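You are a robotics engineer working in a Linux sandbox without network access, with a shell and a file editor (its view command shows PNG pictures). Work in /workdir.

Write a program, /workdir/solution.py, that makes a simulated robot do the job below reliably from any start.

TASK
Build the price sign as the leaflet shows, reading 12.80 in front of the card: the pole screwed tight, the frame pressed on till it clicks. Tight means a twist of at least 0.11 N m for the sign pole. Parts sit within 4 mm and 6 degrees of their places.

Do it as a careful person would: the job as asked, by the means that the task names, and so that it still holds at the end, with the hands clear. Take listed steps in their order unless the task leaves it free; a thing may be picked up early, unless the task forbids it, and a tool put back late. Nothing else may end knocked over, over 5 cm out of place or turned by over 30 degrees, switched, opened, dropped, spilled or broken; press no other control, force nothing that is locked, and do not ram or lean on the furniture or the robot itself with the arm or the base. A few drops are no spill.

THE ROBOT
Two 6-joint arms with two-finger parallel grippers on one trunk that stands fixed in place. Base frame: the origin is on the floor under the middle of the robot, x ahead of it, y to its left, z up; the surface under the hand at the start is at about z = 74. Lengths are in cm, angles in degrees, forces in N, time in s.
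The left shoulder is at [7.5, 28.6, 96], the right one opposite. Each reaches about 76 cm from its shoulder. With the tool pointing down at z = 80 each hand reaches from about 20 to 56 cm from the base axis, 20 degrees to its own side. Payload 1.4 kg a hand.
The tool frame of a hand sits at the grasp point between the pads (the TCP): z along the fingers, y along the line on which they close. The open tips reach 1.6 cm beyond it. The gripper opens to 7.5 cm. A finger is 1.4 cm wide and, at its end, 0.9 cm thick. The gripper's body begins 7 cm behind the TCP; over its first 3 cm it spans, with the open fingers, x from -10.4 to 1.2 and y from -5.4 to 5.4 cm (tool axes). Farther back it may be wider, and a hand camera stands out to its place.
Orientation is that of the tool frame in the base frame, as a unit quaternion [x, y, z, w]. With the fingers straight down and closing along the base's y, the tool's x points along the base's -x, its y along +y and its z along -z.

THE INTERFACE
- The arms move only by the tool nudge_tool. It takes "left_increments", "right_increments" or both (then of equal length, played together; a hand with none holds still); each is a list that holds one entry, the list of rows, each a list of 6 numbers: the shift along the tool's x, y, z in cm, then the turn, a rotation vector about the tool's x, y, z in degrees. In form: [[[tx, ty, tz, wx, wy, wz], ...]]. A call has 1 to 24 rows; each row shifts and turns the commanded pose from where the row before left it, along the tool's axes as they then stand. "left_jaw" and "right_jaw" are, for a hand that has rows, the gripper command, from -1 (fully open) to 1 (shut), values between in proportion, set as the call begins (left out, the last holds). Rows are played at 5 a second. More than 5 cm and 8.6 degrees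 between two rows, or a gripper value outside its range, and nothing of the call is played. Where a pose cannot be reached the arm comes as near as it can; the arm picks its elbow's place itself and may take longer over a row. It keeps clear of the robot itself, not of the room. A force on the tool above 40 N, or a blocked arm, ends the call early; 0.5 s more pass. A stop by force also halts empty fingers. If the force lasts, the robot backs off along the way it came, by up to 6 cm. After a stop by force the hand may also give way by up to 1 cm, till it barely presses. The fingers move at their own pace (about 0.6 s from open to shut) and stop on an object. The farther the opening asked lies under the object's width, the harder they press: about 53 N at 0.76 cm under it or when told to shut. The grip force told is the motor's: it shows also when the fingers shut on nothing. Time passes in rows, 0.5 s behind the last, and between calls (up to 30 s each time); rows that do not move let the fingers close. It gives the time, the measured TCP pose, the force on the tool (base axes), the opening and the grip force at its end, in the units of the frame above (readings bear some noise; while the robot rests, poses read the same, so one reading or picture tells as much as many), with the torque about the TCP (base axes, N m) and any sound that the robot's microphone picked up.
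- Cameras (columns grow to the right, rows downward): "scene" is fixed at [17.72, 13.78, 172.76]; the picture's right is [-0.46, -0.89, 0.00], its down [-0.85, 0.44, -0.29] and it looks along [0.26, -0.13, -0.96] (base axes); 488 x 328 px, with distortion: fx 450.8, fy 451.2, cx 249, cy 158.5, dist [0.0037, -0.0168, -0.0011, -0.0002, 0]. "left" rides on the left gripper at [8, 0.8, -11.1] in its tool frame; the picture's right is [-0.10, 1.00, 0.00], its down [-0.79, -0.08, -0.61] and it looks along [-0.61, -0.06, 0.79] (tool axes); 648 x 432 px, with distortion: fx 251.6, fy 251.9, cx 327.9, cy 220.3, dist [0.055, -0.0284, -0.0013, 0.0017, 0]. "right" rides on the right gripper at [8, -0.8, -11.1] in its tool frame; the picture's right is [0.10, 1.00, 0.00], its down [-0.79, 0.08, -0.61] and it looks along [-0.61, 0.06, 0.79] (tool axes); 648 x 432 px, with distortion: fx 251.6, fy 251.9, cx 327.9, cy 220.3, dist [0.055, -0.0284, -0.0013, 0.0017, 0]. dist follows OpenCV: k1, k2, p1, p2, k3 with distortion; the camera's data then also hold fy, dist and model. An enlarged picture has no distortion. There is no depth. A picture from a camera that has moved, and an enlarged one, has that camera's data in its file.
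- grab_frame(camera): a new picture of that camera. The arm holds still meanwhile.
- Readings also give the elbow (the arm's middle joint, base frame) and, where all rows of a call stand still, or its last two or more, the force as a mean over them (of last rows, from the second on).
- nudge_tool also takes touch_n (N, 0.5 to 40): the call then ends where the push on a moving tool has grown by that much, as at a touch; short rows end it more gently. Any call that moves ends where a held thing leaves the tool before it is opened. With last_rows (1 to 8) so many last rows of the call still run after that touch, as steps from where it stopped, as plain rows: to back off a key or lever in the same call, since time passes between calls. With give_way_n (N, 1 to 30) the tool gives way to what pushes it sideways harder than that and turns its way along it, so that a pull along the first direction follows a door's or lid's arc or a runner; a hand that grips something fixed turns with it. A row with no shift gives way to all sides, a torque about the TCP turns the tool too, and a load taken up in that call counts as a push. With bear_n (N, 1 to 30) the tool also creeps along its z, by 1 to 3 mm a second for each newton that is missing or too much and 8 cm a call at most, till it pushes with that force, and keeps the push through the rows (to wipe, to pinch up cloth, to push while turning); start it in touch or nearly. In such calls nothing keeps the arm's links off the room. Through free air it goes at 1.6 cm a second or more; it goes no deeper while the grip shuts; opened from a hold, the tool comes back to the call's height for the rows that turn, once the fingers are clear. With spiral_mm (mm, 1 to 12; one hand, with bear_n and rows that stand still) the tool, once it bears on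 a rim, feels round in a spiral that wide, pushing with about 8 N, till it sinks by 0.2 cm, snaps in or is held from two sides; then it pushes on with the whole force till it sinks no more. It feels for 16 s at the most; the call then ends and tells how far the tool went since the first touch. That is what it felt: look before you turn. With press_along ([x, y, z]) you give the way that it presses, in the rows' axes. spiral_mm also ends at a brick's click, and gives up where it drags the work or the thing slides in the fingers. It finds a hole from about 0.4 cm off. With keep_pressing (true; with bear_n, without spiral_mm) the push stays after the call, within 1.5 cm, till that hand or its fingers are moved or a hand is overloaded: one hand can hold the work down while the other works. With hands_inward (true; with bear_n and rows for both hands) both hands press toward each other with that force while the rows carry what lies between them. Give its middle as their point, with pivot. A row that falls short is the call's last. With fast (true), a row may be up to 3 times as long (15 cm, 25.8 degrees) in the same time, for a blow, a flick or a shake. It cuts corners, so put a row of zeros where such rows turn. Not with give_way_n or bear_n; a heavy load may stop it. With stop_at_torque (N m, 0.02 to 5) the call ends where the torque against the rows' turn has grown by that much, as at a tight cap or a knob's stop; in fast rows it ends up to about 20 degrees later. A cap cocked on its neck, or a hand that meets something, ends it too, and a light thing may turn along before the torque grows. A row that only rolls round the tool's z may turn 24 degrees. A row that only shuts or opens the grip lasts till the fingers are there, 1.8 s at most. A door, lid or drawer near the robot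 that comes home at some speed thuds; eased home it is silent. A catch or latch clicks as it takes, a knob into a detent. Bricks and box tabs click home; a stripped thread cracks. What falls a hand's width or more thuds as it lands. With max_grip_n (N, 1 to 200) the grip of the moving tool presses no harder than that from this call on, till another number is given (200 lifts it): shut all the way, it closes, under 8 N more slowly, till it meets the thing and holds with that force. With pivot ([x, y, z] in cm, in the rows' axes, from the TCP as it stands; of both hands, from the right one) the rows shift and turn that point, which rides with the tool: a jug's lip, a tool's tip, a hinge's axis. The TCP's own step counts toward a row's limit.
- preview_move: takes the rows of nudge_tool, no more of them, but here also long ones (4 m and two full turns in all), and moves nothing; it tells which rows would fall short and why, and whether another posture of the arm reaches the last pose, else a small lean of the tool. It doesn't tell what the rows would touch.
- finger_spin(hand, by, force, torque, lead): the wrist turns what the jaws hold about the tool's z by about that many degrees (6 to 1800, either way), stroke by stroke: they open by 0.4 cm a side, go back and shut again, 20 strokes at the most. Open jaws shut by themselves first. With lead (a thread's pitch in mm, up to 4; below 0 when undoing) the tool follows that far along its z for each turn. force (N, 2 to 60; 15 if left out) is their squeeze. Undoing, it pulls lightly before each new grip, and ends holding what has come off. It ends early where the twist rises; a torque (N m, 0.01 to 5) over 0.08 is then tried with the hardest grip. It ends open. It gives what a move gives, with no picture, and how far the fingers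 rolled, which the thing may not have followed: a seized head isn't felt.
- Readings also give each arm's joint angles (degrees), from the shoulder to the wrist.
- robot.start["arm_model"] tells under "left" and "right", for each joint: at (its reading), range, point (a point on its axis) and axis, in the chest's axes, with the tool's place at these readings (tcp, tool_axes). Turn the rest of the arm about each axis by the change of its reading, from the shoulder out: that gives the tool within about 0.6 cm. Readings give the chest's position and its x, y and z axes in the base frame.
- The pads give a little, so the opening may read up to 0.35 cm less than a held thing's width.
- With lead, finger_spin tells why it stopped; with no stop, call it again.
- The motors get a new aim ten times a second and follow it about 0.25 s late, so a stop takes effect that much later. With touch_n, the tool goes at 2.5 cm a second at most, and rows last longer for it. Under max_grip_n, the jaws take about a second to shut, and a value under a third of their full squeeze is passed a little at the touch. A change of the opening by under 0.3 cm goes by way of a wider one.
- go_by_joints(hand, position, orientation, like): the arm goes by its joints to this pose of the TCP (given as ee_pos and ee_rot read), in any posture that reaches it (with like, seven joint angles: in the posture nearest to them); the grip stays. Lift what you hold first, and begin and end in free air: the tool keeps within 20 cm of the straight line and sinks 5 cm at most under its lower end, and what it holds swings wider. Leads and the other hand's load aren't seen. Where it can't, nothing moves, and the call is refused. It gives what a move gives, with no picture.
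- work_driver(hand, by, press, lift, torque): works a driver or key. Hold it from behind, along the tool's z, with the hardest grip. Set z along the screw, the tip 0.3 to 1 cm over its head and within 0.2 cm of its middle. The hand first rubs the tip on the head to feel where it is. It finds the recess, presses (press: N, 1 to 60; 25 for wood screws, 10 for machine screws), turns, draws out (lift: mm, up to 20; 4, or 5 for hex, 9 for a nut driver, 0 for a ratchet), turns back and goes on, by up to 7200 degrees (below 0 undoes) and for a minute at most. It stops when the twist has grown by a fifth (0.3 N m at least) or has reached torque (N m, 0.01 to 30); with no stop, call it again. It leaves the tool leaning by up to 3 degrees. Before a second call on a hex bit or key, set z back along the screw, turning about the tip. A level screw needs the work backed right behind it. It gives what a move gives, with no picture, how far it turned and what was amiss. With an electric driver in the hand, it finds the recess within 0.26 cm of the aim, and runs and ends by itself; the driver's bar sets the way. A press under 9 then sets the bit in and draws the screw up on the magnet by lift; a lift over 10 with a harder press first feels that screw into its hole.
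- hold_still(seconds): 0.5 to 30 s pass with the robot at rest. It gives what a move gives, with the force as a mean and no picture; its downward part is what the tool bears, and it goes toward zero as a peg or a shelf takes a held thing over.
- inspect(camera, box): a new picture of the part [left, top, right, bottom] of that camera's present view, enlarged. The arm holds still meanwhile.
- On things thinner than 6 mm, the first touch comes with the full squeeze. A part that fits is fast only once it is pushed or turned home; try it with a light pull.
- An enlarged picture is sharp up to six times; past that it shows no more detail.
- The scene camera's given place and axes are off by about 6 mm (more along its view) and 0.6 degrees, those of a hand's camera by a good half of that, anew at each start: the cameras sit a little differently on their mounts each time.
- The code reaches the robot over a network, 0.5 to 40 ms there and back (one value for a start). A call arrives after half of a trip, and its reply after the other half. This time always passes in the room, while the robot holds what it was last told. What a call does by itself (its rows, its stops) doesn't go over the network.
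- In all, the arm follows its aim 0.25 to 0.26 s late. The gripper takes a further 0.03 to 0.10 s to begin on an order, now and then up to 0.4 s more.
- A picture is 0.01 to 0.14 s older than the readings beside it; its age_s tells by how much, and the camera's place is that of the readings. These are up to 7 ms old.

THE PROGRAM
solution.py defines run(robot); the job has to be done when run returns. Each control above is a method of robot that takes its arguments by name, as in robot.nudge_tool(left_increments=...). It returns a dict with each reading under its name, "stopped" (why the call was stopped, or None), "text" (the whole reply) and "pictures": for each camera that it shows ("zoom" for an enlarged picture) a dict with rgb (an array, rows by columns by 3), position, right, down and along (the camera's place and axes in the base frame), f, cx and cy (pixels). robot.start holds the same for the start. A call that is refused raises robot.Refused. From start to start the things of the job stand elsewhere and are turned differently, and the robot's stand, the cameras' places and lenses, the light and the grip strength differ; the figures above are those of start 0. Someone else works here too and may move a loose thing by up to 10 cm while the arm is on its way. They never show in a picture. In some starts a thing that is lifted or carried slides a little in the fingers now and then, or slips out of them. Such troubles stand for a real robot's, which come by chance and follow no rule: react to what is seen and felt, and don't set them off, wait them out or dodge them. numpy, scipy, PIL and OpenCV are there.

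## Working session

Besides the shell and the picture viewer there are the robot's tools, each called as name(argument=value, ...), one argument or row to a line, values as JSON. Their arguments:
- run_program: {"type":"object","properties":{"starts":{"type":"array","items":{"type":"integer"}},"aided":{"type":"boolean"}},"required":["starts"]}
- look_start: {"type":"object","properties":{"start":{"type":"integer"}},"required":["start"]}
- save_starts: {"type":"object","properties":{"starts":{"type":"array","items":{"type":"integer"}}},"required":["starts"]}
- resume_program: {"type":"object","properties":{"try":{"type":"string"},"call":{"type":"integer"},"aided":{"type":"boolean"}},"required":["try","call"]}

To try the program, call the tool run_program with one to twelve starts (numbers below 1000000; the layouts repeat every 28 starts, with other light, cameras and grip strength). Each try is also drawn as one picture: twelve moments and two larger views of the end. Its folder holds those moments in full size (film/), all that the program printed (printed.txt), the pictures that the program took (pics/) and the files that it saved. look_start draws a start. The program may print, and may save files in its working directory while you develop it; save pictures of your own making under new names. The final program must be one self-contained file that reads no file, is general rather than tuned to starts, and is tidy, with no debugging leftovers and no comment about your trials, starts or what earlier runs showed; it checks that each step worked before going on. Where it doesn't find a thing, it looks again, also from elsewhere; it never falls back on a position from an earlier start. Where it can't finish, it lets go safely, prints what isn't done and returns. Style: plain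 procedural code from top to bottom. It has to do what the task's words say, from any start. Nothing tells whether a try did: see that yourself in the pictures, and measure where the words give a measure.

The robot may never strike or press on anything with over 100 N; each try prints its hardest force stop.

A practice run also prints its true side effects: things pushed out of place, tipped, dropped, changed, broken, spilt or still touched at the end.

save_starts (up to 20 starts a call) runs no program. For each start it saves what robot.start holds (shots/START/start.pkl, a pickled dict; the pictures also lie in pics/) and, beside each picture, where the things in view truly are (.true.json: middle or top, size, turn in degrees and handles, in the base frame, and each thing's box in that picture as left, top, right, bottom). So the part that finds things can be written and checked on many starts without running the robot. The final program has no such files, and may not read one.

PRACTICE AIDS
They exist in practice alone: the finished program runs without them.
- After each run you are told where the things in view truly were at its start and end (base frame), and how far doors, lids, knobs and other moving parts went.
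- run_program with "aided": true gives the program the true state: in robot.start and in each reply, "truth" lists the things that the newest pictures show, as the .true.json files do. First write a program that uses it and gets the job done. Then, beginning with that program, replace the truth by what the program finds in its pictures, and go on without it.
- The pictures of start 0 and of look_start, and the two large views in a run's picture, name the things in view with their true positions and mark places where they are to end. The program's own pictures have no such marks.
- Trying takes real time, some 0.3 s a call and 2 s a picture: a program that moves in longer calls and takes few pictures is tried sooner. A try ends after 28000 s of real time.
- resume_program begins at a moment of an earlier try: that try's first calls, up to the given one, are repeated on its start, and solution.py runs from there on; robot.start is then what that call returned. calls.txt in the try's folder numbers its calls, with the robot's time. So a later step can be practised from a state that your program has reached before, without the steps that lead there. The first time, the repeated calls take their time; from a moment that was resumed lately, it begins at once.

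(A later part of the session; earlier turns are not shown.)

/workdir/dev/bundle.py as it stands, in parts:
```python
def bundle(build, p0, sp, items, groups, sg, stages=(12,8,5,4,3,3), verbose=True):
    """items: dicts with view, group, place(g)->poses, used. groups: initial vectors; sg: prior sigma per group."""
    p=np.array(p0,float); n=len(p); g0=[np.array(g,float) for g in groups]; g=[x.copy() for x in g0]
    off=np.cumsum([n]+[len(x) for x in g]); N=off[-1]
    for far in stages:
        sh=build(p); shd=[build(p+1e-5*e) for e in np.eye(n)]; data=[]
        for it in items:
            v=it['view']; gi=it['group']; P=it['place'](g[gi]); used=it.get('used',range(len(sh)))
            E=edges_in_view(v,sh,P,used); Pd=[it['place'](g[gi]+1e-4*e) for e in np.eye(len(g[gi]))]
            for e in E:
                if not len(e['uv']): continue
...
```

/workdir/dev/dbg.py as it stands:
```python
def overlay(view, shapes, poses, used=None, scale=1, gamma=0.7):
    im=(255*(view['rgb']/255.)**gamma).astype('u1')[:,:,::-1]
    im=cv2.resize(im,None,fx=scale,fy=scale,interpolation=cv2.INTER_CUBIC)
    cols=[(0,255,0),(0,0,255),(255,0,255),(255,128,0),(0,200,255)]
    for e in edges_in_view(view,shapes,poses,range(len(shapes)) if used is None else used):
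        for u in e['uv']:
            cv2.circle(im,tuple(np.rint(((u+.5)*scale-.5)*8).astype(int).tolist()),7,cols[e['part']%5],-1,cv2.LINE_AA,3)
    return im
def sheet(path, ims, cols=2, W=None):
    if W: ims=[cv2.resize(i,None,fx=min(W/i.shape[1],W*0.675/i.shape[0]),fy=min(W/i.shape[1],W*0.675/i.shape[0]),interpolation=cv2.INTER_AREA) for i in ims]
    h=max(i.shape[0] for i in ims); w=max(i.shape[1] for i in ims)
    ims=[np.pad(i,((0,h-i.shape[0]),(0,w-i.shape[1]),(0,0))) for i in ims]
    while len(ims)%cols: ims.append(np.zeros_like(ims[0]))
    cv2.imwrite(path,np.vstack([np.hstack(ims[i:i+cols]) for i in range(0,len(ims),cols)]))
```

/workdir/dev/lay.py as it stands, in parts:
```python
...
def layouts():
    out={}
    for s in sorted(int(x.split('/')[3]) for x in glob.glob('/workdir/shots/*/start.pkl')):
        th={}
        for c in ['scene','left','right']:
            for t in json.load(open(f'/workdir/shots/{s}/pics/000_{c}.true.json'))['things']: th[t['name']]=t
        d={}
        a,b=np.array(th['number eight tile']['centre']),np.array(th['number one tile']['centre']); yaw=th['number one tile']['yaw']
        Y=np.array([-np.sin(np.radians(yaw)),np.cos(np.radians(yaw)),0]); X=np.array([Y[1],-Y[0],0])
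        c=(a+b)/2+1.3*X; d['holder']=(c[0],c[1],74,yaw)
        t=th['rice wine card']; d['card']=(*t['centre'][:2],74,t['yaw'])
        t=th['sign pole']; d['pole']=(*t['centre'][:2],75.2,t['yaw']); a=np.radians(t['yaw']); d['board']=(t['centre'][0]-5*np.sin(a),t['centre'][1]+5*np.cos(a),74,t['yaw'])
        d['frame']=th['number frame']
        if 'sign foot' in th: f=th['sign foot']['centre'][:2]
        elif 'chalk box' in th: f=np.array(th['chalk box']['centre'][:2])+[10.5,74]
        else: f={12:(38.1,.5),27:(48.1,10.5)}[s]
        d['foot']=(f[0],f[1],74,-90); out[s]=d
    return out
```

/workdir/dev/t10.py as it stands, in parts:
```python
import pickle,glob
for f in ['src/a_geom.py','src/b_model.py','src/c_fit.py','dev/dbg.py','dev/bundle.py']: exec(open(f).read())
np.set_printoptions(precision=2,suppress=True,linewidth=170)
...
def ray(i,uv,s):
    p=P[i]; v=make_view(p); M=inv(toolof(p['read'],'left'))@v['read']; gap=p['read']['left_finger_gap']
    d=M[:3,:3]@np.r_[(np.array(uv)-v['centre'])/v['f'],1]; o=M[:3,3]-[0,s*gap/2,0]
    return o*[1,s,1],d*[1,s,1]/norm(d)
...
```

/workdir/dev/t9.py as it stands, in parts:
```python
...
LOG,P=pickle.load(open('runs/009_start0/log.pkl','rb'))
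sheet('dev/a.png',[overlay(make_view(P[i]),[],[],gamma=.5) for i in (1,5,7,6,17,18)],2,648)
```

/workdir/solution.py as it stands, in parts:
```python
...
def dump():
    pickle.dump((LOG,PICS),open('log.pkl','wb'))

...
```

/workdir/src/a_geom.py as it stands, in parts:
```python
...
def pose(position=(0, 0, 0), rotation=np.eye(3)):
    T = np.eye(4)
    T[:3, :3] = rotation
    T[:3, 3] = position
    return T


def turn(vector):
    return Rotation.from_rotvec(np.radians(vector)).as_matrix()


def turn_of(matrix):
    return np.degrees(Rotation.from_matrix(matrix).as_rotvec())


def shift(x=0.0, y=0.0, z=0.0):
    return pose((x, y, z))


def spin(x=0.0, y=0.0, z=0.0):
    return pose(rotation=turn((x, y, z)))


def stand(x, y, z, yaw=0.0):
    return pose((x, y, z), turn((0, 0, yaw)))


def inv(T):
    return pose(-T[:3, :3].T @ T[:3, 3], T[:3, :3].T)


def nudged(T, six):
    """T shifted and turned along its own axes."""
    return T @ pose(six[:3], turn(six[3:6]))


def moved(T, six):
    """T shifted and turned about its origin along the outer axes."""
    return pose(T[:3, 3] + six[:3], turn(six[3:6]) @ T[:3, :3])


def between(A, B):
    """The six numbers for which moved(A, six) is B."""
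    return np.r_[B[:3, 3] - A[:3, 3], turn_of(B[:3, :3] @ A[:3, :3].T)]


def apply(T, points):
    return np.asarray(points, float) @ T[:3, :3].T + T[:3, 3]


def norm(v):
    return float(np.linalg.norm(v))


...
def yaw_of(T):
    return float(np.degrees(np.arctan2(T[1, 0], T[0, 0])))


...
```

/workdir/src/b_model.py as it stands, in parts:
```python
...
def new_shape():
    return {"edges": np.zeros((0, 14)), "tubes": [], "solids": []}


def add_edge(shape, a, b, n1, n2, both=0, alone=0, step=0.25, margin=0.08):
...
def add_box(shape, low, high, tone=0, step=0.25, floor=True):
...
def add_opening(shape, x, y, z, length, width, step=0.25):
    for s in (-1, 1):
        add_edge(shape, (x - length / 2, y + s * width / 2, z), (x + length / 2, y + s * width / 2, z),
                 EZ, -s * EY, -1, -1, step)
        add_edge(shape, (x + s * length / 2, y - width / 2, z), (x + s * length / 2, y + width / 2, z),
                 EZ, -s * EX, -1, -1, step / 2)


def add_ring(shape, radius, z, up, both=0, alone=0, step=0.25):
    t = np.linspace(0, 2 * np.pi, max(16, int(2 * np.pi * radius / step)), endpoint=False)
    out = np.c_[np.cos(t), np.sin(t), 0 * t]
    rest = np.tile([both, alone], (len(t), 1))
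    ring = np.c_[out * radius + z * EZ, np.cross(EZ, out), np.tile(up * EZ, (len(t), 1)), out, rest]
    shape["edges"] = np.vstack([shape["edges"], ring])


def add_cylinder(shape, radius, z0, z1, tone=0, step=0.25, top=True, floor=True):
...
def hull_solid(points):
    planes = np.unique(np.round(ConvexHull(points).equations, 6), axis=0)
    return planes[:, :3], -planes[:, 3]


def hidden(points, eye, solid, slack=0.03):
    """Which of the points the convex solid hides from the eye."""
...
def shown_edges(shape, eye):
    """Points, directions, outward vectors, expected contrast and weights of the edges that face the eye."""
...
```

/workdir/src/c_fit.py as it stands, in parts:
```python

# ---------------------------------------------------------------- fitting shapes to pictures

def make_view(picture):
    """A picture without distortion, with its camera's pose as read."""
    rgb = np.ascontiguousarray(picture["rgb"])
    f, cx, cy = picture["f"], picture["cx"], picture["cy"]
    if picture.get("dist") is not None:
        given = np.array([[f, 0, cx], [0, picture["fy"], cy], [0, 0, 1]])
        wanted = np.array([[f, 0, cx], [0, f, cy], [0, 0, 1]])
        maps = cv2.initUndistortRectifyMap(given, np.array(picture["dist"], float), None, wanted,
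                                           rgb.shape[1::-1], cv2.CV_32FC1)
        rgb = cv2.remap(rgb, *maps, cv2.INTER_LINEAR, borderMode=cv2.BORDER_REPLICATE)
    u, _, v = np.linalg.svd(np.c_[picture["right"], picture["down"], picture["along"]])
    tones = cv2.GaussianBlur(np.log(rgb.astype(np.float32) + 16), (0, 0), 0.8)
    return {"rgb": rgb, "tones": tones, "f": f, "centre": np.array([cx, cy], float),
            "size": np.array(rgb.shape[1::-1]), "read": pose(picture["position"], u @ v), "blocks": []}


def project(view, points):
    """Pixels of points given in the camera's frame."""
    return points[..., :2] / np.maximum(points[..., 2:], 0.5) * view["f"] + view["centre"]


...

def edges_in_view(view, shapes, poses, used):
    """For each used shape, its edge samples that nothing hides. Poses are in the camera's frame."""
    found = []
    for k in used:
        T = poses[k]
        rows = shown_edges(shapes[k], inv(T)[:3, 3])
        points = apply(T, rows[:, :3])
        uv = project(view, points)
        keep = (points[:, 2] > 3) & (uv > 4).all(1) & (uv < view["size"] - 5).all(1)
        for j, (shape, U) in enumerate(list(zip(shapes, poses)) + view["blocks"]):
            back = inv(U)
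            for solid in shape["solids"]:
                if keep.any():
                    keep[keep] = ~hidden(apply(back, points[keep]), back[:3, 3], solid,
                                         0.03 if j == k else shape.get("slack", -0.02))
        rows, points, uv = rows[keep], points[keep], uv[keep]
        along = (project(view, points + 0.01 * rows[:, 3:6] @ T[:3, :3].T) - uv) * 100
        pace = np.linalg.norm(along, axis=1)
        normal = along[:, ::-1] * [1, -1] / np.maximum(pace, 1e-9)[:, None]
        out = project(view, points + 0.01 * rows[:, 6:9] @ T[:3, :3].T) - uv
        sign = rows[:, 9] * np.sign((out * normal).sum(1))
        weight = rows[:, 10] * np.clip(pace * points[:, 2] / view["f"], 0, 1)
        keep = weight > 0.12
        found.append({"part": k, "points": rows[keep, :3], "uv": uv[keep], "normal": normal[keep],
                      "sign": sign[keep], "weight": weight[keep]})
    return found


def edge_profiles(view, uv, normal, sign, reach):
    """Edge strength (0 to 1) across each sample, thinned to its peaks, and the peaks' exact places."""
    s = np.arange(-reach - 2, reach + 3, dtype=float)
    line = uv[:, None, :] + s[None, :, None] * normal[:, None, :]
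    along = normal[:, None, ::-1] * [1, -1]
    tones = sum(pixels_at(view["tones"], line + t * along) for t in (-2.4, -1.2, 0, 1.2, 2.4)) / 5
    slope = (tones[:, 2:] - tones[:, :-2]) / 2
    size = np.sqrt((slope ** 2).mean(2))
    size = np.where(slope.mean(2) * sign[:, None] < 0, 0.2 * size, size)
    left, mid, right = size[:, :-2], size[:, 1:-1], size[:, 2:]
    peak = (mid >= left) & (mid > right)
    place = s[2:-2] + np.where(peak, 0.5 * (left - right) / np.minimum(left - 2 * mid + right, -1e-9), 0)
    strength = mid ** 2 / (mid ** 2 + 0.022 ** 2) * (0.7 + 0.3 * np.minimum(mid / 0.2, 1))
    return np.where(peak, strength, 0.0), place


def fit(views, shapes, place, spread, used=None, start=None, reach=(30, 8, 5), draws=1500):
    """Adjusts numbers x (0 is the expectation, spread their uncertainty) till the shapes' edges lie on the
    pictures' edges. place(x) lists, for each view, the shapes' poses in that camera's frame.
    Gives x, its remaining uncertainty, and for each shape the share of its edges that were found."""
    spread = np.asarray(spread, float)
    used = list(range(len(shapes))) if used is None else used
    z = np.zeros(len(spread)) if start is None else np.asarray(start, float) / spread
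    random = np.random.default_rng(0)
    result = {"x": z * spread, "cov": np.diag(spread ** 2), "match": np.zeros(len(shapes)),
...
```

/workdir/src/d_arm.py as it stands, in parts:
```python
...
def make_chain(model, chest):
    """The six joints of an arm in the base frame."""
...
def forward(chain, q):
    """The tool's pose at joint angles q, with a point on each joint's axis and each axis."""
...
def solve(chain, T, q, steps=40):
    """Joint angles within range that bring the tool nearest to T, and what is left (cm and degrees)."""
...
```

```bash
cd /workdir && cat > dev/t11.py <<'E'
import pickle,glob
for f in ['src/a_geom.py','src/b_model.py','src/c_fit.py','dev/dbg.py','dev/bundle.py']: exec(open(f).read())
np.set_printoptions(precision=2,suppress=True,linewidth=170)
def toolof(r,h): return pose(r[h+'_ee_pos'],Rotation.from_quat(r[h+'_ee_rot']).as_matrix())
MOUNT={'left':pose((8.05,.79,-10.95),turn((-28.45,-31.37,91.78))),'right':pose((8.03,-.79,-11.05),turn((-30.56,-27.7,81.1)))}
def build(p):
    out=[]
    for s in (-1,1):
        m=np.array([1,s,1.]); f=new_shape(); eye=np.array([.6,0,-.8])
        T1=np.array([p[0],p[1],p[2]]); To=T1+[0,p[3],0]; T2=np.array([p[4],p[1],p[5]]); B2=np.array([p[6],p[7],-4.]); K=np.array(p[8:11]); Bo=np.array([p[11],p[12],-4.5])
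        for a,b,o,st in [(T1,To,(.8,0,.6),.04),(T1,T2,(0,-1,0),.15),(T2,B2,(0,-1,0),.3),(To,K,(0,1,0),.15),(K,Bo,(0,1,0),.25)]:
            add_edge(f,a*m,b*m,eye,np.array(o)*m,1,1,st,.03)
        out.append(f)
    return out
items=[];groups=[];keys={}
def add(key,p,r,h):
    if key not in keys: keys[key]=len(groups); groups.append(np.zeros(6))
    gap=r[h+'_finger_gap']
    items.append(dict(view=make_view(p),group=keys[key],h=h,gap=gap,place=lambda g:[inv(nudged(MOUNT[h],g))@shift(y=s*gap/2) for s in (-1,1)]))
for s in (0,9,17):
    LOG,P=pickle.load(open(f'runs/009_start{s}/log.pkl','rb'))
    for p in P[:16]:
        if p['read'][p['cam']+'_finger_gap']>.5 and (p['tag']=='tips' or p['read'][p['cam']+'_finger_gap']<7): add((s,p['cam']),p,p['read'],p['cam'])
for f in sorted(glob.glob('shots/*/start.pkl')):
    st=pickle.load(open(f,'rb')); s=int(f.split('/')[1])
    for h in ('left','right'): add((s,h),st['pictures'][h],st,h)
p0=[.3,0,1.5,.2,-1,1.45,-5.5,.1,.2,.8,-1,-.3,2.1]
SG=np.array([.35,.35,.35,.4,.4,.4])
for key,gi in keys.items():
    its=[i for i in items if i['group']==gi]
    r=fit([i['view'] for i in its],build(p0),lambda x:[i['place'](x) for i in its],SG,reach=(30,10,6)); groups[gi]=r['x']
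import copy
g0=[g.copy() for g in groups]
for it in items:
    it['place']=(lambda pl,gi:lambda g:pl(g))(it['place'],it['group'])
exec(open('dev/bundle.py').read().replace("g0=[np.array(g,float) for g in groups]; g=[x.copy() for x in g0]","g=[np.array(x,float) for x in groups]; g0=[0*x for x in g]"))
p,sd,g=bundle(build,p0,np.full(13,.6),items,groups,[SG]*len(groups),stages=(14,10,6,4,3,3))
print(sd); g=np.array(g); 
for h in ('left','right'):
    k=[gi for key,gi in keys.items() if key[1]==h]; print(h,g[k].mean(0),g[k].std(0))
sheet('dev/a.png',[overlay(items[i]['view'],build(p),items[i]['place'](g[items[i]['group']]),gamma=.5) for i in (0,4,5,41)],2,560)
E
python3 dev/t11.py
```

```text
14 match 0.880 rms 0.58 [ 0.63  0.    1.45  0.27 -0.72  1.47 -5.02  0.13  0.6   0.78 -1.26  0.67  2.15]
10 match 0.873 rms 0.51 [ 0.62 -0.    1.47  0.27 -0.73  1.44 -5.03  0.14  0.62  0.75 -1.21  0.66  2.1 ]
6 match 0.828 rms 0.41 [ 0.62 -0.    1.47  0.27 -0.74  1.41 -5.05  0.15  0.62  0.74 -1.21  0.65  2.1 ]
4 match 0.829 rms 0.41 [ 0.62 -0.    1.48  0.27 -0.75  1.4  -5.06  0.15  0.63  0.74 -1.2   0.65  2.1 ]
3 match 0.830 rms 0.41 [ 0.62 -0.    1.48  0.27 -0.75  1.39 -5.06  0.15  0.63  0.74 -1.2   0.65  2.1 ]
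3 match 0.830 rms 0.41 [ 0.62 -0.    1.48  0.27 -0.76  1.39 -5.07  0.16  0.63  0.74 -1.2   0.65  2.1 ]
[0.05 0.   0.05 0.   0.05 0.05 0.08 0.01 0.05 0.01 0.05 0.05 0.03]
left [-0.02 -0.02 -0.05  0.03  0.06  0.05] [0.16 0.19 0.32 0.12 0.1  0.16]
right [ 0.    0.04  0.07 -0.03  0.07  0.04] [0.2  0.16 0.42 0.12 0.09 0.16]
```

View /workdir/dev/a.png

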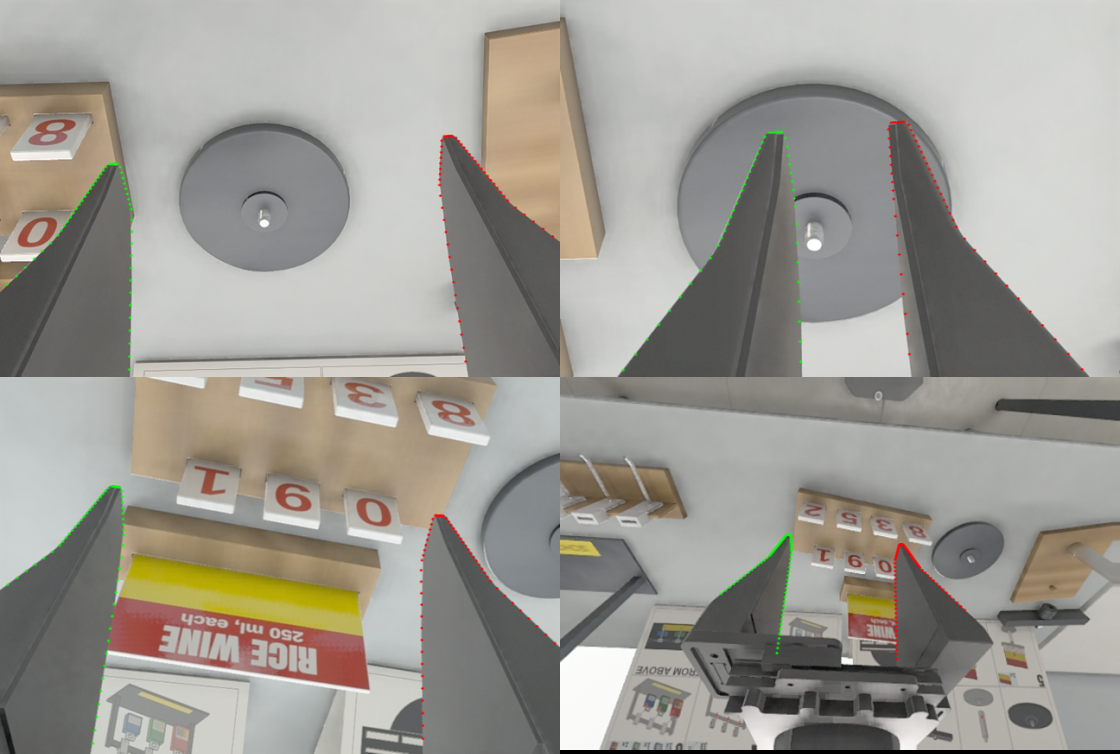

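```bash
cd /workdir && cp src/c_fit.py dev/c_fit_old.py && python3 - <<'E'
s=open('src/c_fit.py').read()
i=s.index('def edges_in_view'); j=s.index('def edge_profiles'); k=s.index('def fit(')
s=s[:i]+'''def unhidden(points, bodies, own=None):
    """Which points (camera frame) no body hides. A body is a shape and its pose in the camera's frame."""
    keep = np.ones(len(points), bool)
    for k, (shape, T) in enumerate(bodies):
        back = inv(T)
        local = apply(back, points)
        for solid in shape["solids"]:
            if keep.any():
                keep[keep] = ~hidden(local[keep], back[:3, 3], solid, 0.03 if k == own else -0.03)
    return keep


def in_picture(view, points):
    uv = project(view, points)
    return (points[..., 2] > 3) & (uv > 4).all(-1) & (uv < view["size"] - 5).all(-1)


def edges_in_view(view, bodies, k):
    """The edge samples of body k that show, and how far each moves across itself when the body is nudged."""
    shape, T = bodies[k]
    R = T[:3, :3]
    rows = shown_edges(shape, inv(T)[:3, 3])
    rows = rows[in_picture(view, apply(T, rows[:, :3]))]
    rows = rows[unhidden(apply(T, rows[:, :3]), bodies, k)]
    points = apply(T, rows[:, :3])
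    uv = project(view, points)
    along = (project(view, points + 0.01 * rows[:, 3:6] @ R.T) - uv) * 100
    pace = np.linalg.norm(along, axis=1)
    normal = along[:, ::-1] * [1, -1] / np.maximum(pace, 1e-9)[:, None]
    depth = points[:, 2:]
    slope = np.c_[normal, -(normal * points[:, :2] / depth).sum(1)] * view["f"] / depth @ R
    sign = rows[:, 9] * np.sign((slope * rows[:, 6:9]).sum(1))
    weight = rows[:, 10] * np.clip(pace * depth[:, 0] / view["f"], 0, 1) * np.clip(pace / 16, 0.3, 1)
    keep = weight > 0.08
    return {"points": rows[keep, :3], "uv": uv[keep], "normal": normal[keep], "sign": sign[keep],
            "weight": weight[keep], "rate": np.c_[slope, np.radians(np.cross(rows[:, :3], slope))][keep]}


'''+s[j:k]+'''def fit(view, bodies, spread):
    """Lays the first bodies' edges on the picture's edges. Their nudges are spread @ z, with z expected to
    be standard normal. Gives z, its covariance, and for each of them the share of its edges found."""
    count, n = len(spread) // 6, spread.shape[1]
    spread = spread.reshape(count, 6, n)
    random = np.random.default_rng(0)
    z, cov, match, amount = np.zeros(n), np.eye(n), np.zeros(count), np.zeros(count)
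    far = None
    for stage in range(5):
        now = [(shape, nudged(T, spread[k] @ z) if k < count else T) for k, (shape, T) in enumerate(bodies)]
        found = [edges_in_view(view, now, k) for k in range(count)]
        K = np.concatenate([np.full(len(e["uv"]), k) for k, e in enumerate(found)])
        if len(K) < 6:
            break
        J = np.vstack([e["rate"] @ spread[k] for k, e in enumerate(found)])
        uv, normal, sign, W = (np.concatenate([e[key] for e in found]) for key in ("uv", "normal", "sign", "weight"))
        doubt = np.percentile(np.linalg.norm(J, axis=1), 85)
        far = int(np.clip(2.5 * doubt, 6, 70)) if far is None else max(4, int(far / 2.5))
        G, S = edge_profiles(view, uv, normal, sign, far)
        best = np.argsort(-G, axis=1)[:, :max(3, far // 3)]
        g, s = np.take_along_axis(G, best, 1), np.take_along_axis(S, best, 1)
        seeds, wide = [np.zeros(n)], max(1.2, far / 9)
        if stage == 0:
            soft = np.minimum(gaussian_filter1d(G, wide, axis=1) * wide * 2.5, 1)
            soft[:, [0, -1]] = 0
            some = random.permutation(len(J))[:400]
            steps = random.normal(size=(100 * far, n)) * random.uniform(0.2, 1.2, size=(100 * far, 1))
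            at = np.clip(np.rint(steps @ J[some].T + far), 0, 2 * far).astype(int)
            seeds += list(steps[np.argsort(-(soft[some, at] @ W[some]))[:7]])
        top = -np.inf
        for step in seeds:
            for sigma in np.r_[np.geomspace(1.5 * wide, 1.0, 8), 1.0, 1.0]:
                miss = s - (J @ step)[:, None]
                like = g * np.exp(-0.5 * (miss / sigma) ** 2)
                total = like.sum(1)
                trust = W * total / (total + 0.15) / sigma ** 2 * 0.25
                H = (J * trust[:, None]).T @ J + np.eye(n)
                step = step + np.linalg.solve(H, J.T @ (trust * (like * miss).sum(1) / (total + 1e-9)) - z - step)
            hit = (g * np.exp(-0.5 * ((s - (J @ step)[:, None]) / 1.5) ** 2)).max(1)
            worth = hit @ W - (z + step) @ (z + step)
            if worth > top:
                top, chosen, hits, information = worth, step, hit, H
        z, cov = z + chosen, np.linalg.inv(information)
        amount = np.bincount(K, W, count)
        match = np.bincount(K, W * hits, count) / np.maximum(amount, 1e-6)
        if far == 4:
            break
    return z, cov, match, amount
'''
s=s.replace('''"size": np.array(rgb.shape[1::-1]), "read": pose(picture["position"], u @ v), "blocks": []}''','''"size": np.array(rgb.shape[1::-1]), "read": pose(picture["position"], u @ v)}''')
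open('src/c_fit.py','w').write(s)
E
cat > src/e_parts.py <<'E'


# ---------------------------------------------------------------- the parts (X along, Y to the back, Z up)

TABLE = 74.0
FOOT_RADIUS, FOOT_TOP, BOSS_TOP, STUD_TOP = 6.0, 1.4, 2.0, 3.2
POLE_RADIUS, POLE_SHOULDER, POLE_TOP = 1.08, 9.2, 10.5
BAR_LOW, BAR_TOP = 2.6, 4.9
POCKETS, POCKET_Y, SLOT_Y = (-6.55, -2.65, 2.65, 6.55), -0.7, 0.93
TILE, CARD = (3.4, 0.6, 6.2), (16.4, 0.3, 12.0)
RACK = [(-7.8, -3.6), (-2.6, -3.6), (2.6, -3.6), (7.8, -3.6), (-5.2, 3.6), (0.0, 3.6), (5.2, 3.6)]


def foot_shape():
    shape = new_shape()
    add_cylinder(shape, FOOT_RADIUS, 0, FOOT_TOP, -1)
    add_cylinder(shape, 1.6, FOOT_TOP, BOSS_TOP, floor=False)
    add_cylinder(shape, 0.4, BOSS_TOP, STUD_TOP - 0.1, 0, 0.15, top=False, floor=False)
    add_ring(shape, 0.3, STUD_TOP, 1, -1, -1, 0.1)
    return shape


def pole_shape():
    shape = new_shape()
    add_cylinder(shape, POLE_RADIUS, 0, POLE_SHOULDER, 0, 0.2)
    add_cylinder(shape, 0.5, POLE_SHOULDER, POLE_TOP - 0.1, 0, 0.15, top=False, floor=False)
    add_ring(shape, 0.33, POLE_TOP, 1, -1, -1, 0.1)
    return shape


def frame_shape():
    shape = new_shape()
    add_box(shape, (-8.8, -1.5, BAR_LOW), (8.8, 1.5, BAR_TOP), -1)
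    add_box(shape, (-0.62, -0.95, BAR_TOP), (0.62, -0.45, 6.1), floor=False)
    add_cylinder(shape, 1.3, 0, BAR_LOW, -1, top=False)
    for x in POCKETS:
        add_opening(shape, x, POCKET_Y, BAR_TOP, 3.58, 0.78)
    add_opening(shape, 0, SLOT_Y, BAR_TOP, 16.6, 0.47)
    return shape


def block_shape(size, tone=0, step=0.25):
    shape = new_shape()
    add_box(shape, (-size[0] / 2, -size[1] / 2, 0), (size[0] / 2, size[1] / 2, size[2]), tone, step)
    return shape


def finger_shape(side):
    """A finger's outline as its own hand's camera sees it, from the middle of its pad."""
    shape, mirror, toward = new_shape(), np.array([1, side, 1.0]), (0.6, 0, -0.8)
    tip, rim, heel, root = (0.66, 0, 1.52), (0.66, 0.27, 1.52), (-0.72, 0, 1.43), (-5.03, 0.16, -3.96)
    knee, back = (0.67, 0.74, -1.16), (0.69, 2.1, -4.46)
    for a, b, out, step in ((tip, rim, (0.8, 0, 0.6), 0.04), (tip, heel, -EY, 0.15), (heel, root, -EY, 0.3),
                            (rim, knee, EY, 0.15), (knee, back, EY, 0.25)):
        add_edge(shape, a * mirror, b * mirror, toward, out * mirror, 1, 1, step, 0.03)
    for corners in ([tip, rim, heel, (-0.72, 0.27, 1.43), knee, (0.67, 0, -1.16), (-2.8, 0, -1.16), (-2.8, 0.74, -1.16)],
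                    [knee, (0.67, 0, -1.16), (-2.8, 0, -1.16), (-2.8, 0.74, -1.16),
                     (0.7, 0, -7), (0.7, 3.1, -7), (-7.5, 0, -7), (-7.5, 3.1, -7)]):
        normals, offsets = hull_solid(np.array(corners) * mirror)
        shape["solids"].append((normals, offsets + 0.025))
    return shape


def palm_shape():
    shape = new_shape()
    shape["solids"].append((np.vstack([np.eye(3), -np.eye(3)]), np.array([1.2, 5.8, -6.3, 10.4, 5.8, 22])))
    return shape
E
cat > src/f_world.py <<'E'


# ---------------------------------------------------------------- what the robot knows
# Arm bases, joint offsets, hands, cameras and things are nodes of a tree. Each has a pose in its parent's
# frame and six error numbers. One Kalman filter over all of them calibrates the arms while it finds the things.

HANDS = ("left", "right")
PLAY = np.array([0.1, 0.1, 0.1, 0.2, 0.2, 0.2])
FIXED = (0, 0, 0, 0, 0, 0)


def add_node(w, name, parent, T, spread, shape=None):
    old = w["nodes"].get(name)
    if old is None:
        w["cov"] = np.pad(w["cov"], (0, 6))
    at = old["at"] if old else slice(len(w["cov"]) - 6, len(w["cov"]))
    w["nodes"][name] = {"parent": parent, "pose": T, "at": at, "shape": shape}
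    w["cov"][at, :] = w["cov"][:, at] = 0
    loosen(w, name, spread)


def loosen(w, name, spread):
    at = w["nodes"][name]["at"]
    w["cov"][at, at] += np.diag(np.square(spread))


def twist_map(T):
    """Turns a nudge along T's own axes into a shift and turn about the base frame's origin."""
    R = T[:3, :3]
    return np.block([[R, np.radians(np.cross(T[:3, 3], R.T).T)], [np.zeros((3, 3)), R]])


def traced(w, name):
    """A node's pose in the base frame, and how each error number moves it."""
    if name is None:
        return np.eye(4), np.zeros((6, len(w["cov"])))
    node = w["nodes"][name]
    T, G = traced(w, node["parent"])
    if "offsets" in node:
        tool, points, axes = forward(node["chain"], node["q"] + node["offsets"])
        T = T @ node["pose"]
        axes = axes @ T[:3, :3].T
        G[:, node["at"]] = np.c_[np.radians(np.cross(apply(T, points), axes)), axes].T
        return T @ tool, G
    T = T @ node["pose"]
    G[:, node["at"]] = twist_map(T)
    return T, G


def where(w, name):
    return traced(w, name)[0]


def relative(w, name, other):
    """A node's pose in another's frame, and how each error number nudges that pose."""
    (T, G), (U, H) = traced(w, name), traced(w, other)
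    return inv(U) @ T, np.linalg.solve(twist_map(T), G - H)


def attach(w, name, parent, spread=FIXED):
    """From now on the thing rides on that parent."""
    node = w["nodes"][name]
    node["pose"], rate = relative(w, name, parent)
    F = np.eye(len(w["cov"]))
    F[node["at"]] = rate
    w["cov"], node["parent"] = F @ w["cov"] @ F.T, parent
    loosen(w, name, spread)


def correct(w, change):
    for node in w["nodes"].values():
        if "offsets" in node:
            node["offsets"] = node["offsets"] + change[node["at"]]
        else:
            node["pose"] = nudged(node["pose"], change[node["at"]])


def insist(w, name, other, T, spread):
    """Takes in that a node lies at T in the other's frame, within that spread along its own axes."""
    now, rate = relative(w, name, other)
    miss = inv(now) @ T
    gain = w["cov"] @ rate.T @ np.linalg.inv(rate @ w["cov"] @ rate.T + np.diag(np.square(spread)))
    correct(w, gain @ np.r_[miss[:3, 3], turn_of(miss[:3, :3])])
    w["cov"] = w["cov"] - gain @ rate @ w["cov"]


def read_pose(reply, hand):
    return pose(reply[hand + "_ee_pos"], Rotation.from_quat(reply[hand + "_ee_rot"]).as_matrix())


def note(w, reply):
    """Takes in a reply's readings. A hand's play changes the more, the farther its joints have gone."""
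    for hand in HANDS:
        if hand + "_ee_pos" not in reply:
            continue
        joints, play = w["nodes"][hand + " joints"], w["nodes"][hand]
        q = solve(joints["chain"], read_pose(reply, hand), np.array(reply[hand + "_joint angles"])[JOINTS])[0]
        kept = np.exp(-np.abs(q - joints["q"]).max() / 50)
        joints["q"] = q
        play["pose"] = nudged(np.eye(4), kept * between(np.eye(4), play["pose"]))
        w["cov"][play["at"], :] *= kept
        w["cov"][:, play["at"]] *= kept
        loosen(w, hand, PLAY * np.sqrt(1 - kept ** 2))
        w["gap"][hand] = reply[hand + "_finger_gap"]
        for side in (-1, 1):
            w["nodes"][f"{hand} finger {side}"]["pose"] = shift(y=side * w["gap"][hand] / 2)
    return reply


def new_world(robot):
    start = robot.start
    w = {"robot": robot, "nodes": {}, "cov": np.zeros((0, 0)), "gap": {}, "lens": {}}
    chest = pose(start["chest position"], np.array(start["chest axes"], float).T)
    for hand in HANDS:
        chain = make_chain(start["arm_model"][hand], chest)
        root = shift(*chain["points"][0])
        add_node(w, hand + " base", None, root, (1.2, 1.2, 1.2, 0.8, 0.8, 0.8))
        add_node(w, hand + " joints", hand + " base", inv(root), (1.8, 1.8, 1.8, 1.8, 1.8, 1.8))
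        w["nodes"][hand + " joints"].update(chain=chain, q=chain["at"], offsets=np.zeros(6))
        add_node(w, hand, hand + " joints", np.eye(4), PLAY, palm_shape())
        w["lens"][hand] = make_view(start["pictures"][hand])
        mount = inv(read_pose(start, hand)) @ w["lens"][hand]["read"]
        add_node(w, hand + " camera", hand, mount, (0.25, 0.25, 0.45, 0.35, 0.35, 0.35))
        for side in (-1, 1):
            add_node(w, f"{hand} finger {side}", hand, np.eye(4), FIXED, finger_shape(side))
    w["lens"]["scene"] = make_view(start["pictures"]["scene"])
    add_node(w, "scene camera", None, w["lens"]["scene"]["read"], (0.6, 0.6, 1.2, 0.6, 0.6, 0.6))
    note(w, start)
    return w


def fingers(hand):
    return [f"{hand} finger {side}" for side in (-1, 1)]


def take_view(w, camera, points=None, border=25):
    """A whole picture, or an enlarged one round these points."""
    if points is None:
        view = make_view(note(w, w["robot"].grab_frame(camera=camera))["pictures"][camera])
    else:
        lens = w["lens"][camera]
        uv = np.clip(project(lens, apply(inv(where(w, camera + " camera")), points)), 0, lens["size"])
        middle, size = (uv.max(0) + uv.min(0)) / 2, uv.max(0) - uv.min(0) + border
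        size = lens["size"] * np.clip((size / lens["size"]).max(), 1 / 6, 1)
        low = np.clip(middle - size / 2, 0, lens["size"] - size)
        box = [int(v) for v in np.r_[low, low + size]]
        view = make_view(note(w, w["robot"].inspect(camera=camera, box=box))["pictures"]["zoom"])
    view["camera"] = camera + " camera"
    return view


def bodies_in(w, view, first=()):
    """All shapes with their poses in the camera's frame, the named ones first."""
    back = inv(where(w, view["camera"]))
    names = list(first) + [name for name, node in w["nodes"].items() if node["shape"] and name not in first]
    return [(w["nodes"][name]["shape"], back @ where(w, name)) for name in names]


def observe(w, view, names, least=0.35):
    """Fits the named things to the picture, and takes in those that match. Gives each one's match."""
    bodies = bodies_in(w, view, names)
    names = [name for k, name in enumerate(names) if edges_in_view(view, bodies, k)["weight"].sum() > 4]
    matches = {}
    while names:
        rate = np.vstack([relative(w, name, view["camera"])[1] for name in names])
        noise = np.tile([0.015, 0.015, 0.015, 0.1, 0.1, 0.1], len(names))
        spread = np.linalg.cholesky(rate @ w["cov"] @ rate.T + np.diag(noise ** 2))
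        z, cov, match, _ = fit(view, bodies_in(w, view, names), spread)
        matches.update(zip(names, match))
        if match.min() >= least:
            gain = np.linalg.solve(spread, rate @ w["cov"]).T
            correct(w, gain @ z)
            w["cov"] = w["cov"] - gain @ (np.eye(len(z)) - cov) @ gain.T
            break
        names = [name for name, share in zip(names, match) if share >= least]
    return matches
E
cat > src/g_move.py <<'E'


# ---------------------------------------------------------------- moving

def true_chain(w, hand):
    """The arm as calibrated so far: it turns joint readings into the hand's true pose."""
    joints = w["nodes"][hand + " joints"]
    chain, T = joints["chain"], where(w, hand + " base") @ joints["pose"]
    limits = chain["range"] + [[3, -3], [3, -3], [24, -3], [3, -3], [3, -3], [3, -3]]
    return {"axes": chain["axes"] @ T[:3, :3].T, "points": apply(T, chain["points"]), "range": limits,
            "at": chain["at"] - joints["offsets"], "tool": T @ chain["tool"] @ w["nodes"][hand]["pose"]}


def joints_for(chain, T):
    """Joint readings for a pose of the hand, and by how much they miss it."""
    out = T[:3, 3] - 15 * T[:3, 2] - chain["points"][0]
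    bearing = -np.degrees(np.arctan2(out[1], out[0]))
    return solve(chain, T, np.array([bearing, 25, 85, 45, 90, 0.0]))


def play(w, hand, path, jaw=None, **options):
    """Leads the hand through these joint readings. Gives the last reply."""
    joints = w["nodes"][hand + " joints"]
    poses = [forward(joints["chain"], q)[0] for q in [joints["q"]] + list(path)]
    rows = [between(np.eye(4), inv(a) @ b).tolist() for a, b in zip(poses, poses[1:])]
    if jaw is not None:
        options[hand + "_jaw"] = float(np.clip(1 - jaw / 3.75, -1, 1))
    for k in range(0, len(rows), 24):
        reply = note(w, w["robot"].nudge_tool(**{hand + "_increments": [rows[k:k + 24]]}, **options))
        if reply["stopped"]:
            break
    return reply


def line(w, hand, T, step=1.0, jaw=None, **options):
    """Straight to a pose, at so many cm a row."""
    chain, now = true_chain(w, hand), where(w, hand)
    way, q = between(now, T), w["nodes"][hand + " joints"]["q"]
    count = int(max(norm(way[:3]) / step, norm(way[3:]) / min(6, 4 * step))) + 1
    path = []
    for k in range(1, count + 1):
        q = solve(chain, moved(now, way * k / count), q)[0]
        path.append(q)
    return play(w, hand, path, jaw, **options)


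def swing(w, hand, T, pace=1.0, jaw=None):
    """To a pose by the joints, easing in and out."""
    chain, q0 = true_chain(w, hand), w["nodes"][hand + " joints"]["q"]
    q1 = joints_for(chain, T)[0]
    for count in range(2, 200):
        t = np.linspace(0, 1, count + 1)
        path = q0 + (q1 - q0) * (0.6 * t + 0.4 * t * t * (3 - 2 * t))[:, None]
        poses = [forward(chain, q)[0] for q in path]
        steps = np.array([between(a, b) for a, b in zip(poses, poses[1:])])
        if max(np.linalg.norm(steps[:, :3], axis=1).max() / 4, np.linalg.norm(steps[:, 3:], axis=1).max() / 8) < pace:
            return play(w, hand, path[1:], jaw)


def settle(w, hand, T, within=0.08, tries=5):
    """Corrects what the joints' friction and sag have left. Gives the distance that remains."""
    for _ in range(tries):
        miss = between(where(w, hand), T)
        if max(norm(miss[:3]), norm(miss[3:]) / 8) < within:
            break
        line(w, hand, T, 1.5)
    return norm(between(where(w, hand), T)[:3])


def set_jaw(w, hand, gap, **options):
    return play(w, hand, [w["nodes"][hand + " joints"]["q"]] * 3, gap, **options)


def pointing(position, heading=0.0, lean=0.0):
    """A hand with its fingers down, leaning so many degrees toward the heading; its camera trails."""
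    return stand(*position, heading) @ spin(y=-lean) @ spin(y=180)
E
cat > dev/build.sh <<'E'
#!/bin/bash
# usage: dev/build.sh [extra files...]  -> solution.py
cd /workdir; cat src/*.py "$@" > solution.py; python3 -m py_compile solution.py && wc -l solution.py
E
chmod +x dev/build.sh
cat > dev/dbg.py <<'E'
def overlay(view, bodies, used, scale=1, gamma=0.7):
    im=(255*(view['rgb']/255.)**gamma).astype('u1')[:,:,::-1]
    im=cv2.resize(im,None,fx=scale,fy=scale,interpolation=cv2.INTER_CUBIC)
    cols=[(0,255,0),(0,0,255),(255,0,255),(255,128,0),(0,200,255)]
    for k in range(used):
        for u in edges_in_view(view,bodies,k)['uv']:
            cv2.circle(im,tuple(np.rint(((u+.5)*scale-.5)*8).astype(int).tolist()),6,cols[k%5],-1,cv2.LINE_AA,3)
    return im
def sheet(path, ims, cols=2, W=None):
    if W: ims=[cv2.resize(i,None,fx=min(W/i.shape[1],W*0.675/i.shape[0]),fy=min(W/i.shape[1],W*0.675/i.shape[0]),interpolation=cv2.INTER_AREA) for i in ims]
    h=max(i.shape[0] for i in ims); w=max(i.shape[1] for i in ims)
    ims=[np.pad(i,((0,h-i.shape[0]),(0,w-i.shape[1]),(0,0))) for i in ims]
    while len(ims)%cols: ims.append(np.zeros_like(ims[0]))
    cv2.imwrite(path,np.vstack([np.hstack(ims[i:i+cols]) for i in range(0,len(ims),cols)]))
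E
cat > dev/hooks.py <<'E'


# ---- dev hooks
import pickle, time, os, copy, traceback
np.set_printoptions(precision=2,suppress=True,linewidth=200)
exec_dbg=None
DEV={'n':0,'calls':0,'truth':{},'views':[],'log':None,'clock':0}
def say(*a):
    if DEV['log'] is None: DEV['log']=open('log.txt','a')
    print('[%d %.0f]'%(DEV['calls'],DEV['clock']),*a,file=DEV['log'],flush=True)
class Spy:
    def __init__(s,r): s.r=r; s.start=r.start; s.Refused=r.Refused; s.keep(r.start)
    def keep(s,x):
        if isinstance(x.get('truth'),list):
            for t in x['truth']: DEV['truth'][t['name']]=t
        DEV['clock']=x.get('clock',DEV['clock'])
    def __getattr__(s,n):
        def call(**k):
            x=getattr(s.r,n)(**k); DEV['calls']+=1; s.keep(x); DEV['last']=x
            opt={a:b for a,b in k.items() if 'increments' not in a and 'jaw' not in a}
            if n not in('inspect','grab_frame') and (opt or x.get('stopped') or 'sound' in x['text'].lower() or 'click' in x['text'].lower()):
                extra=[l for l in x['text'].split('\n') if not l.startswith(('left_','right_','chest','clock','truth'))]
                say(' ',n,opt,'|',x.get('stopped'),'|',' '.join(extra)[:420])
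            return x
        return call
_observe=observe
def observe(w,view,names,*a,**k):
    t=time.time(); m=_observe(w,view,names,*a,**k)
    if 'id' not in view: DEV['n']+=1; view['id']=DEV['n']; view['used']=[]
    view['used']+= [n for n in m if n not in view['used']]
    B=bodies_in(w,view,view['used']); cv2.imwrite('o%03d.jpg'%view['id'],overlay(view,B,len(view['used'])))
    allnames=list(view['used'])+[n for n,x in w['nodes'].items() if x['shape'] and n not in view['used']]
    pickle.dump({'rgb':view['rgb'],'f':view['f'],'centre':view['centre'],'size':view['size'],'camera':view['camera'],'cam':where(w,view['camera']),'match':m,'poses':{n:b[1] for n,b in zip(allnames,B)}},open('v%03d.pkl'%view['id'],'wb'))
    say('obs',view['id'],view['camera'][0],'f%.0f'%view['f'],' '.join('%s=%.2f'%(n.replace(' finger ','F').replace('left','l').replace('right','r').replace(' ',''),x) for n,x in m.items()),'%.1fs'%(time.time()-t))
    return m
def checkpoint(w,tag):
    pickle.dump(({k:v for k,v in w.items() if k!='robot'},DEV['calls']),open('ck_%s.pkl'%tag,'wb')); say('CHECKPOINT',tag)
def restore(robot,path):
    w,DEV['calls']=pickle.load(open(path,'rb')); w['robot']=robot; note(w,robot.start); return w
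def show(w,*names):
    for n in names:
        T=where(w,n); say('   ',n,T[:3,3],'yaw %.1f'%yaw_of(T),'up',np.degrees(T[:2,2]))
def tell(*names):
    for n in names:
        t=DEV['truth'].get(n)
        if t: say('    TRUE',n,t['centre'],t['yaw'],t['tilt'],t['foot_top_z'])
def force(hand):
    x=DEV['last']; return x.get(hand+'_mean force',x.get(hand+'_force')),x.get(hand+'_wrist_torque')
E
cat >> dev/hooks.py < dev/dbg.py
```

```text
(no output)
```

```bash
cd /workdir && cat >> src/g_move.py <<'E'


def hand_balls(gap):
    """Balls (middle and radius, in the tool's frame) that cover fingers, palm, wrist and camera."""
    balls = [(x, side * (gap / 2 + r - 0.2), z, r) for side in (-1, 1) for x, z, r in
             ((0, 1, 0.7), (0, -0.5, 0.7), (-1.5, -0.5, 0.7), (0, -2.5, 0.9), (-3, -2.5, 0.9),
              (0, -5, 1.3), (-2.5, -5, 1.3), (-5, -5, 1.3))]
    balls += [(x, y, -8.5, 1.6) for x in (-0.3, -3, -6, -8.9) for y in (-4, -1.3, 1.3, 4)]
    balls += [(-4.4, 0, -13, 4), (-4.4, 0, -19, 4), (8, 0, -11.5, 3), (3.5, 0, -12, 2.5)]
    return np.array(balls, float)


def obstacles(w, skip=()):
    """The solids of the table, the robot's beam and all things that no hand holds."""
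    solids = [(np.array([EZ]), np.array([TABLE])), (np.array([EX, EZ, -EZ]), np.array([15.0, 92.5, -87.0]))]
    for name, node in w["nodes"].items():
        if node["shape"] and name not in skip and name not in HANDS and node["parent"] not in HANDS:
            T = where(w, name)
            solids += [(A @ T[:3, :3].T, b + A @ T[:3, :3].T @ T[:3, 3]) for A, b in node["shape"]["solids"]]
    return solids


def clearance(solids, T, balls):
    middles = apply(T, balls[:, :3])
    return min(((middles @ A.T - b).max(1) - balls[:, 3]).min() for A, b in solids)


def strain(chain, T):
    """0 for an easy posture, growing toward the joints' limits, and large beyond reach."""
    q, miss = joints_for(chain, T)
    room = np.minimum(q - chain["range"][:, 0], chain["range"][:, 1] - q)
    return 20 * miss + np.sum(np.maximum(1 - room / [10, 10, 20, 8, 10, 8], 0) ** 2)
E
cat > dev/aid.py <<'E'


STANDING=(1.0,1.0,0.03,0.1,0.1,4.0)
def seed(w):
    t=DEV['truth']; new=[]
    def put(name,true,shape,dz=0,spread=STANDING):
        if name not in w['nodes'] and true in t:
            x=t[true]; add_node(w,name,None,stand(*x['centre'][:2],round(x['foot_top_z'][0],1),x['yaw']),spread,shape); new.append(name)
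    put('foot','sign foot',foot_shape(),spread=(1,1,.03,.1,.1,0))
    put('board','peg board',block_shape((12,17,1.2)))
    put('rack','tile holder',block_shape((21,10.4,2)))
    put('easel','card holder',block_shape((18.5,5,2.5)))
    put('pole','sign pole',pole_shape(),spread=(1,1,.05,.7,.7,0))
    put('frame','number frame',frame_shape(),spread=(1,1,.05,.5,.5,4))
    if 'rack' in new:
        for d,(x,y) in zip('8352091',RACK): add_node(w,'tile '+d,'rack',shift(x,y,.5),(.05,.05,.03,1.5,.5,1),block_shape(TILE,1))
    if 'easel' in new: add_node(w,'card','easel',shift(0,0,.5),(.05,.05,.03,1.5,.3,.5),block_shape(CARD))
def things(w,hand=None): return [n for n,x in w['nodes'].items() if x['shape'] and n not in HANDS and 'finger' not in n and x['parent'] not in HANDS]
def survey(w):
    for hand in HANDS:
        observe(w,take_view(w,hand,apply(where(w,hand),[(0,-4.6,0),(0,4.6,0),(0,0,1.5),(0,0,-3)])),fingers(hand))
    for hand,poses in (('left',[pointing((30,12,99),-20,0),pointing((40,24,96),0,-5),pointing((36,20,96),-70,10)]),('right',[pointing((30,-12,99),10,0),pointing((38,-18,97),70,10)])):
        for T in poses:
            swing(w,hand,T); v=take_view(w,hand); seed(w)
            observe(w,v,things(w))
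        if hand=='left': swing(w,hand,pointing((32,32,99),0,0))
    swing(w,'right',pointing((30,-32,99),0,0))
    show(w,'foot','board','pole','frame','rack','easel')
    say(w['nodes']['left joints']['offsets'],w['nodes']['right joints']['offsets'])
def around(T,low,high): return apply(T,[(x,y,z) for x in (low[0],high[0]) for y in (low[1],high[1]) for z in (low[2],high[2])])
E
cat > dev/m1.py <<'E'


def run(robot):
    try: main(Spy(robot))
    except Exception: say(traceback.format_exc()); print(traceback.format_exc()[-600:])
def main(robot):
    w=new_world(robot); survey(w); checkpoint(w,'survey'); h='left'
    P=where(w,'pole')[:3,3]; head=np.degrees(np.arctan2(P[1]-30,P[0]-6))
    G=lambda up: pointing(where(w,'pole')[:3,3]+[0,0,7.8+up],head)
    swing(w,h,G(6),jaw=5); settle(w,h,G(6))
    observe(w,take_view(w,h),things(w)+fingers(h))
    observe(w,take_view(w,h,around(where(w,'pole'),(-2,-2,0),(2,2,11))),['pole','board'])
    line(w,h,G(0)); say('left',settle(w,h,G(0)))
    observe(w,take_view(w,h),things(w)+fingers(h)); say('left',settle(w,h,G(0)))
    r=set_jaw(w,h,0,max_grip_n=25); set_jaw(w,h,0); say('gap',w['gap'],force(h)); 
    attach(w,'pole',h,(.1,.2,.05,1,1,0)); say(relative(w,'pole',h)[0])
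    line(w,h,shift(z=3)@where(w,h),.5); say('lift',force(h)); tell('sign pole','peg board')
    observe(w,take_view(w,h),things(w)+['pole']+fingers(h))
    observe(w,take_view(w,h,around(where(w,'pole'),(-2,-2,0),(2,2,11))),['pole']+fingers(h)); say(relative(w,'pole',h)[0])
    line(w,h,shift(z=4)@where(w,h),1)
    F=where(w,'foot')[:3,3]; head=np.degrees(np.arctan2(F[1]-30,F[0]-6))
    def over(up):
        held=relative(w,'pole',h)[0]; F=where(w,'foot')[:3,3]+[0,0,STUD_TOP+up]
        T=pointing((0,0,0),head); T[:3,:3]=turn(np.degrees(np.cross((T@held)[:3,2],EZ)))@T[:3,:3]; T[:3,3]=F-(T@held)[:3,3]; return T
    swing(w,h,over(5),.6); line(w,h,over(2.5)); settle(w,h,over(2.5))
    observe(w,take_view(w,h),things(w)+['pole'])
    observe(w,take_view(w,h,around(where(w,'foot'),(-6,-6,0),(6,6,2))),['pole','foot']); say(relative(w,'pole',h)[0])
    line(w,h,over(.6)); say(settle(w,h,over(.6),.05))
    observe(w,take_view(w,h,around(where(w,'foot'),(-5,-5,0),(5,5,2))),['pole','foot']); say(settle(w,h,over(.4),.05)); show(w,'pole','foot'); tell('sign pole','sign foot'); say(force(h))
    checkpoint(w,'overstud')
    for k in range(6):
        line(w,h,shift(z=-.3)@where(w,h),.15); show(w,'pole'); say(force(h))
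    observe(w,take_view(w,h,around(where(w,'foot'),(-5,-5,0),(5,5,2))),['pole','foot']); tell('sign pole','sign foot')
    checkpoint(w,'onstud')
    for k in range(2):
        note(w,robot.finger_spin(hand=h,by=720,force=15,torque=.16,lead=1.25)); show(w,h); say(w['gap'],force(h))
        take_view(w,h); tell('sign pole','sign foot')
E
dev/build.sh dev/hooks.py dev/aid.py dev/m1.py
```

```text
839 solution.py
```

run_program(
  starts=[0],
  aided=true,
)

```text
start 0: the program ran to its end; ended at 197 s after 64 calls; force stops 0; side effects: price pole is still touched; picture: runs/010_start0/film.png
truly, at the start (base frame, cm): number one tile middle [40.9, -19.6, 77.6], turned -94.0 degrees; number two tile middle [33.6, -21.7, 77.6], turned -94.0 degrees; number eight tile middle [34.7, -6.1, 77.6], turned -94.0 degrees; number zero tile middle [41.7, -9.3, 77.6], turned -94.0 degrees; rice wine card middle [48.8, -16.7, 80.5], turned -94.0 degrees; sign pole middle [35.7, 26.3, 80.4], turned -87.0 degrees; number frame middle [50.5, 27.6, 77.0], turned 111.0 degrees; number five tile middle [33.9, -16.5, 77.6], turned -94.0 degrees; number three tile middle [34.3, -11.3, 77.6], turned -94.0 degrees; number nine tile middle [41.3, -14.4, 77.6], turned -94.0 degrees; tile holder middle [37.7, -14.2, 75.0], turned -94.0 degrees; sign foot middle [43.1, 5.5, 75.6], turned -90.0 degrees; card holder middle [48.9, -16.7, 75.2], turned -94.0 degrees; peg board middle [40.7, 26.6, 75.2], turned -87.0 degrees; display hook middle [34.4, -45.1, 78.7], turned -90.0 degrees; display hook middle [34.4, -50.5, 78.7], turned -90.0 degrees
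truly, at the end (base frame, cm): number one tile middle [40.9, -19.6, 77.6], turned -94.0 degrees; number two tile middle [33.6, -21.7, 77.6], turned -94.0 degrees; number eight tile middle [34.7, -6.1, 77.6], turned -94.0 degrees; number zero tile middle [41.7, -9.3, 77.6], turned -94.0 degrees; rice wine card middle [48.8, -16.7, 80.5], turned -94.0 degrees; sign pole middle [43.1, 5.5, 81.6], turned 144.0 degrees; number frame middle [50.5, 27.6, 77.0], turned 111.0 degrees; sign foot middle [43.1, 5.5, 75.6], turned -90.0 degrees; number three tile middle [34.3, -11.3, 77.6], turned -94.0 degrees; number nine tile middle [41.3, -14.4, 77.6], turned -94.0 degrees; tile holder middle [37.7, -14.2, 75.0], turned -94.0 degrees; peg board middle [40.7, 26.6, 75.2], turned -87.0 degrees; card holder middle [48.9, -16.7, 75.2], turned -94.0 degrees; number five tile middle [33.9, -16.5, 77.6], turned -94.0 degrees; display hook middle [34.4, -45.1, 78.7], turned -90.0 degrees; leaflet middle [69.5, 12.8, 87.3], turned -94.0 degrees
```

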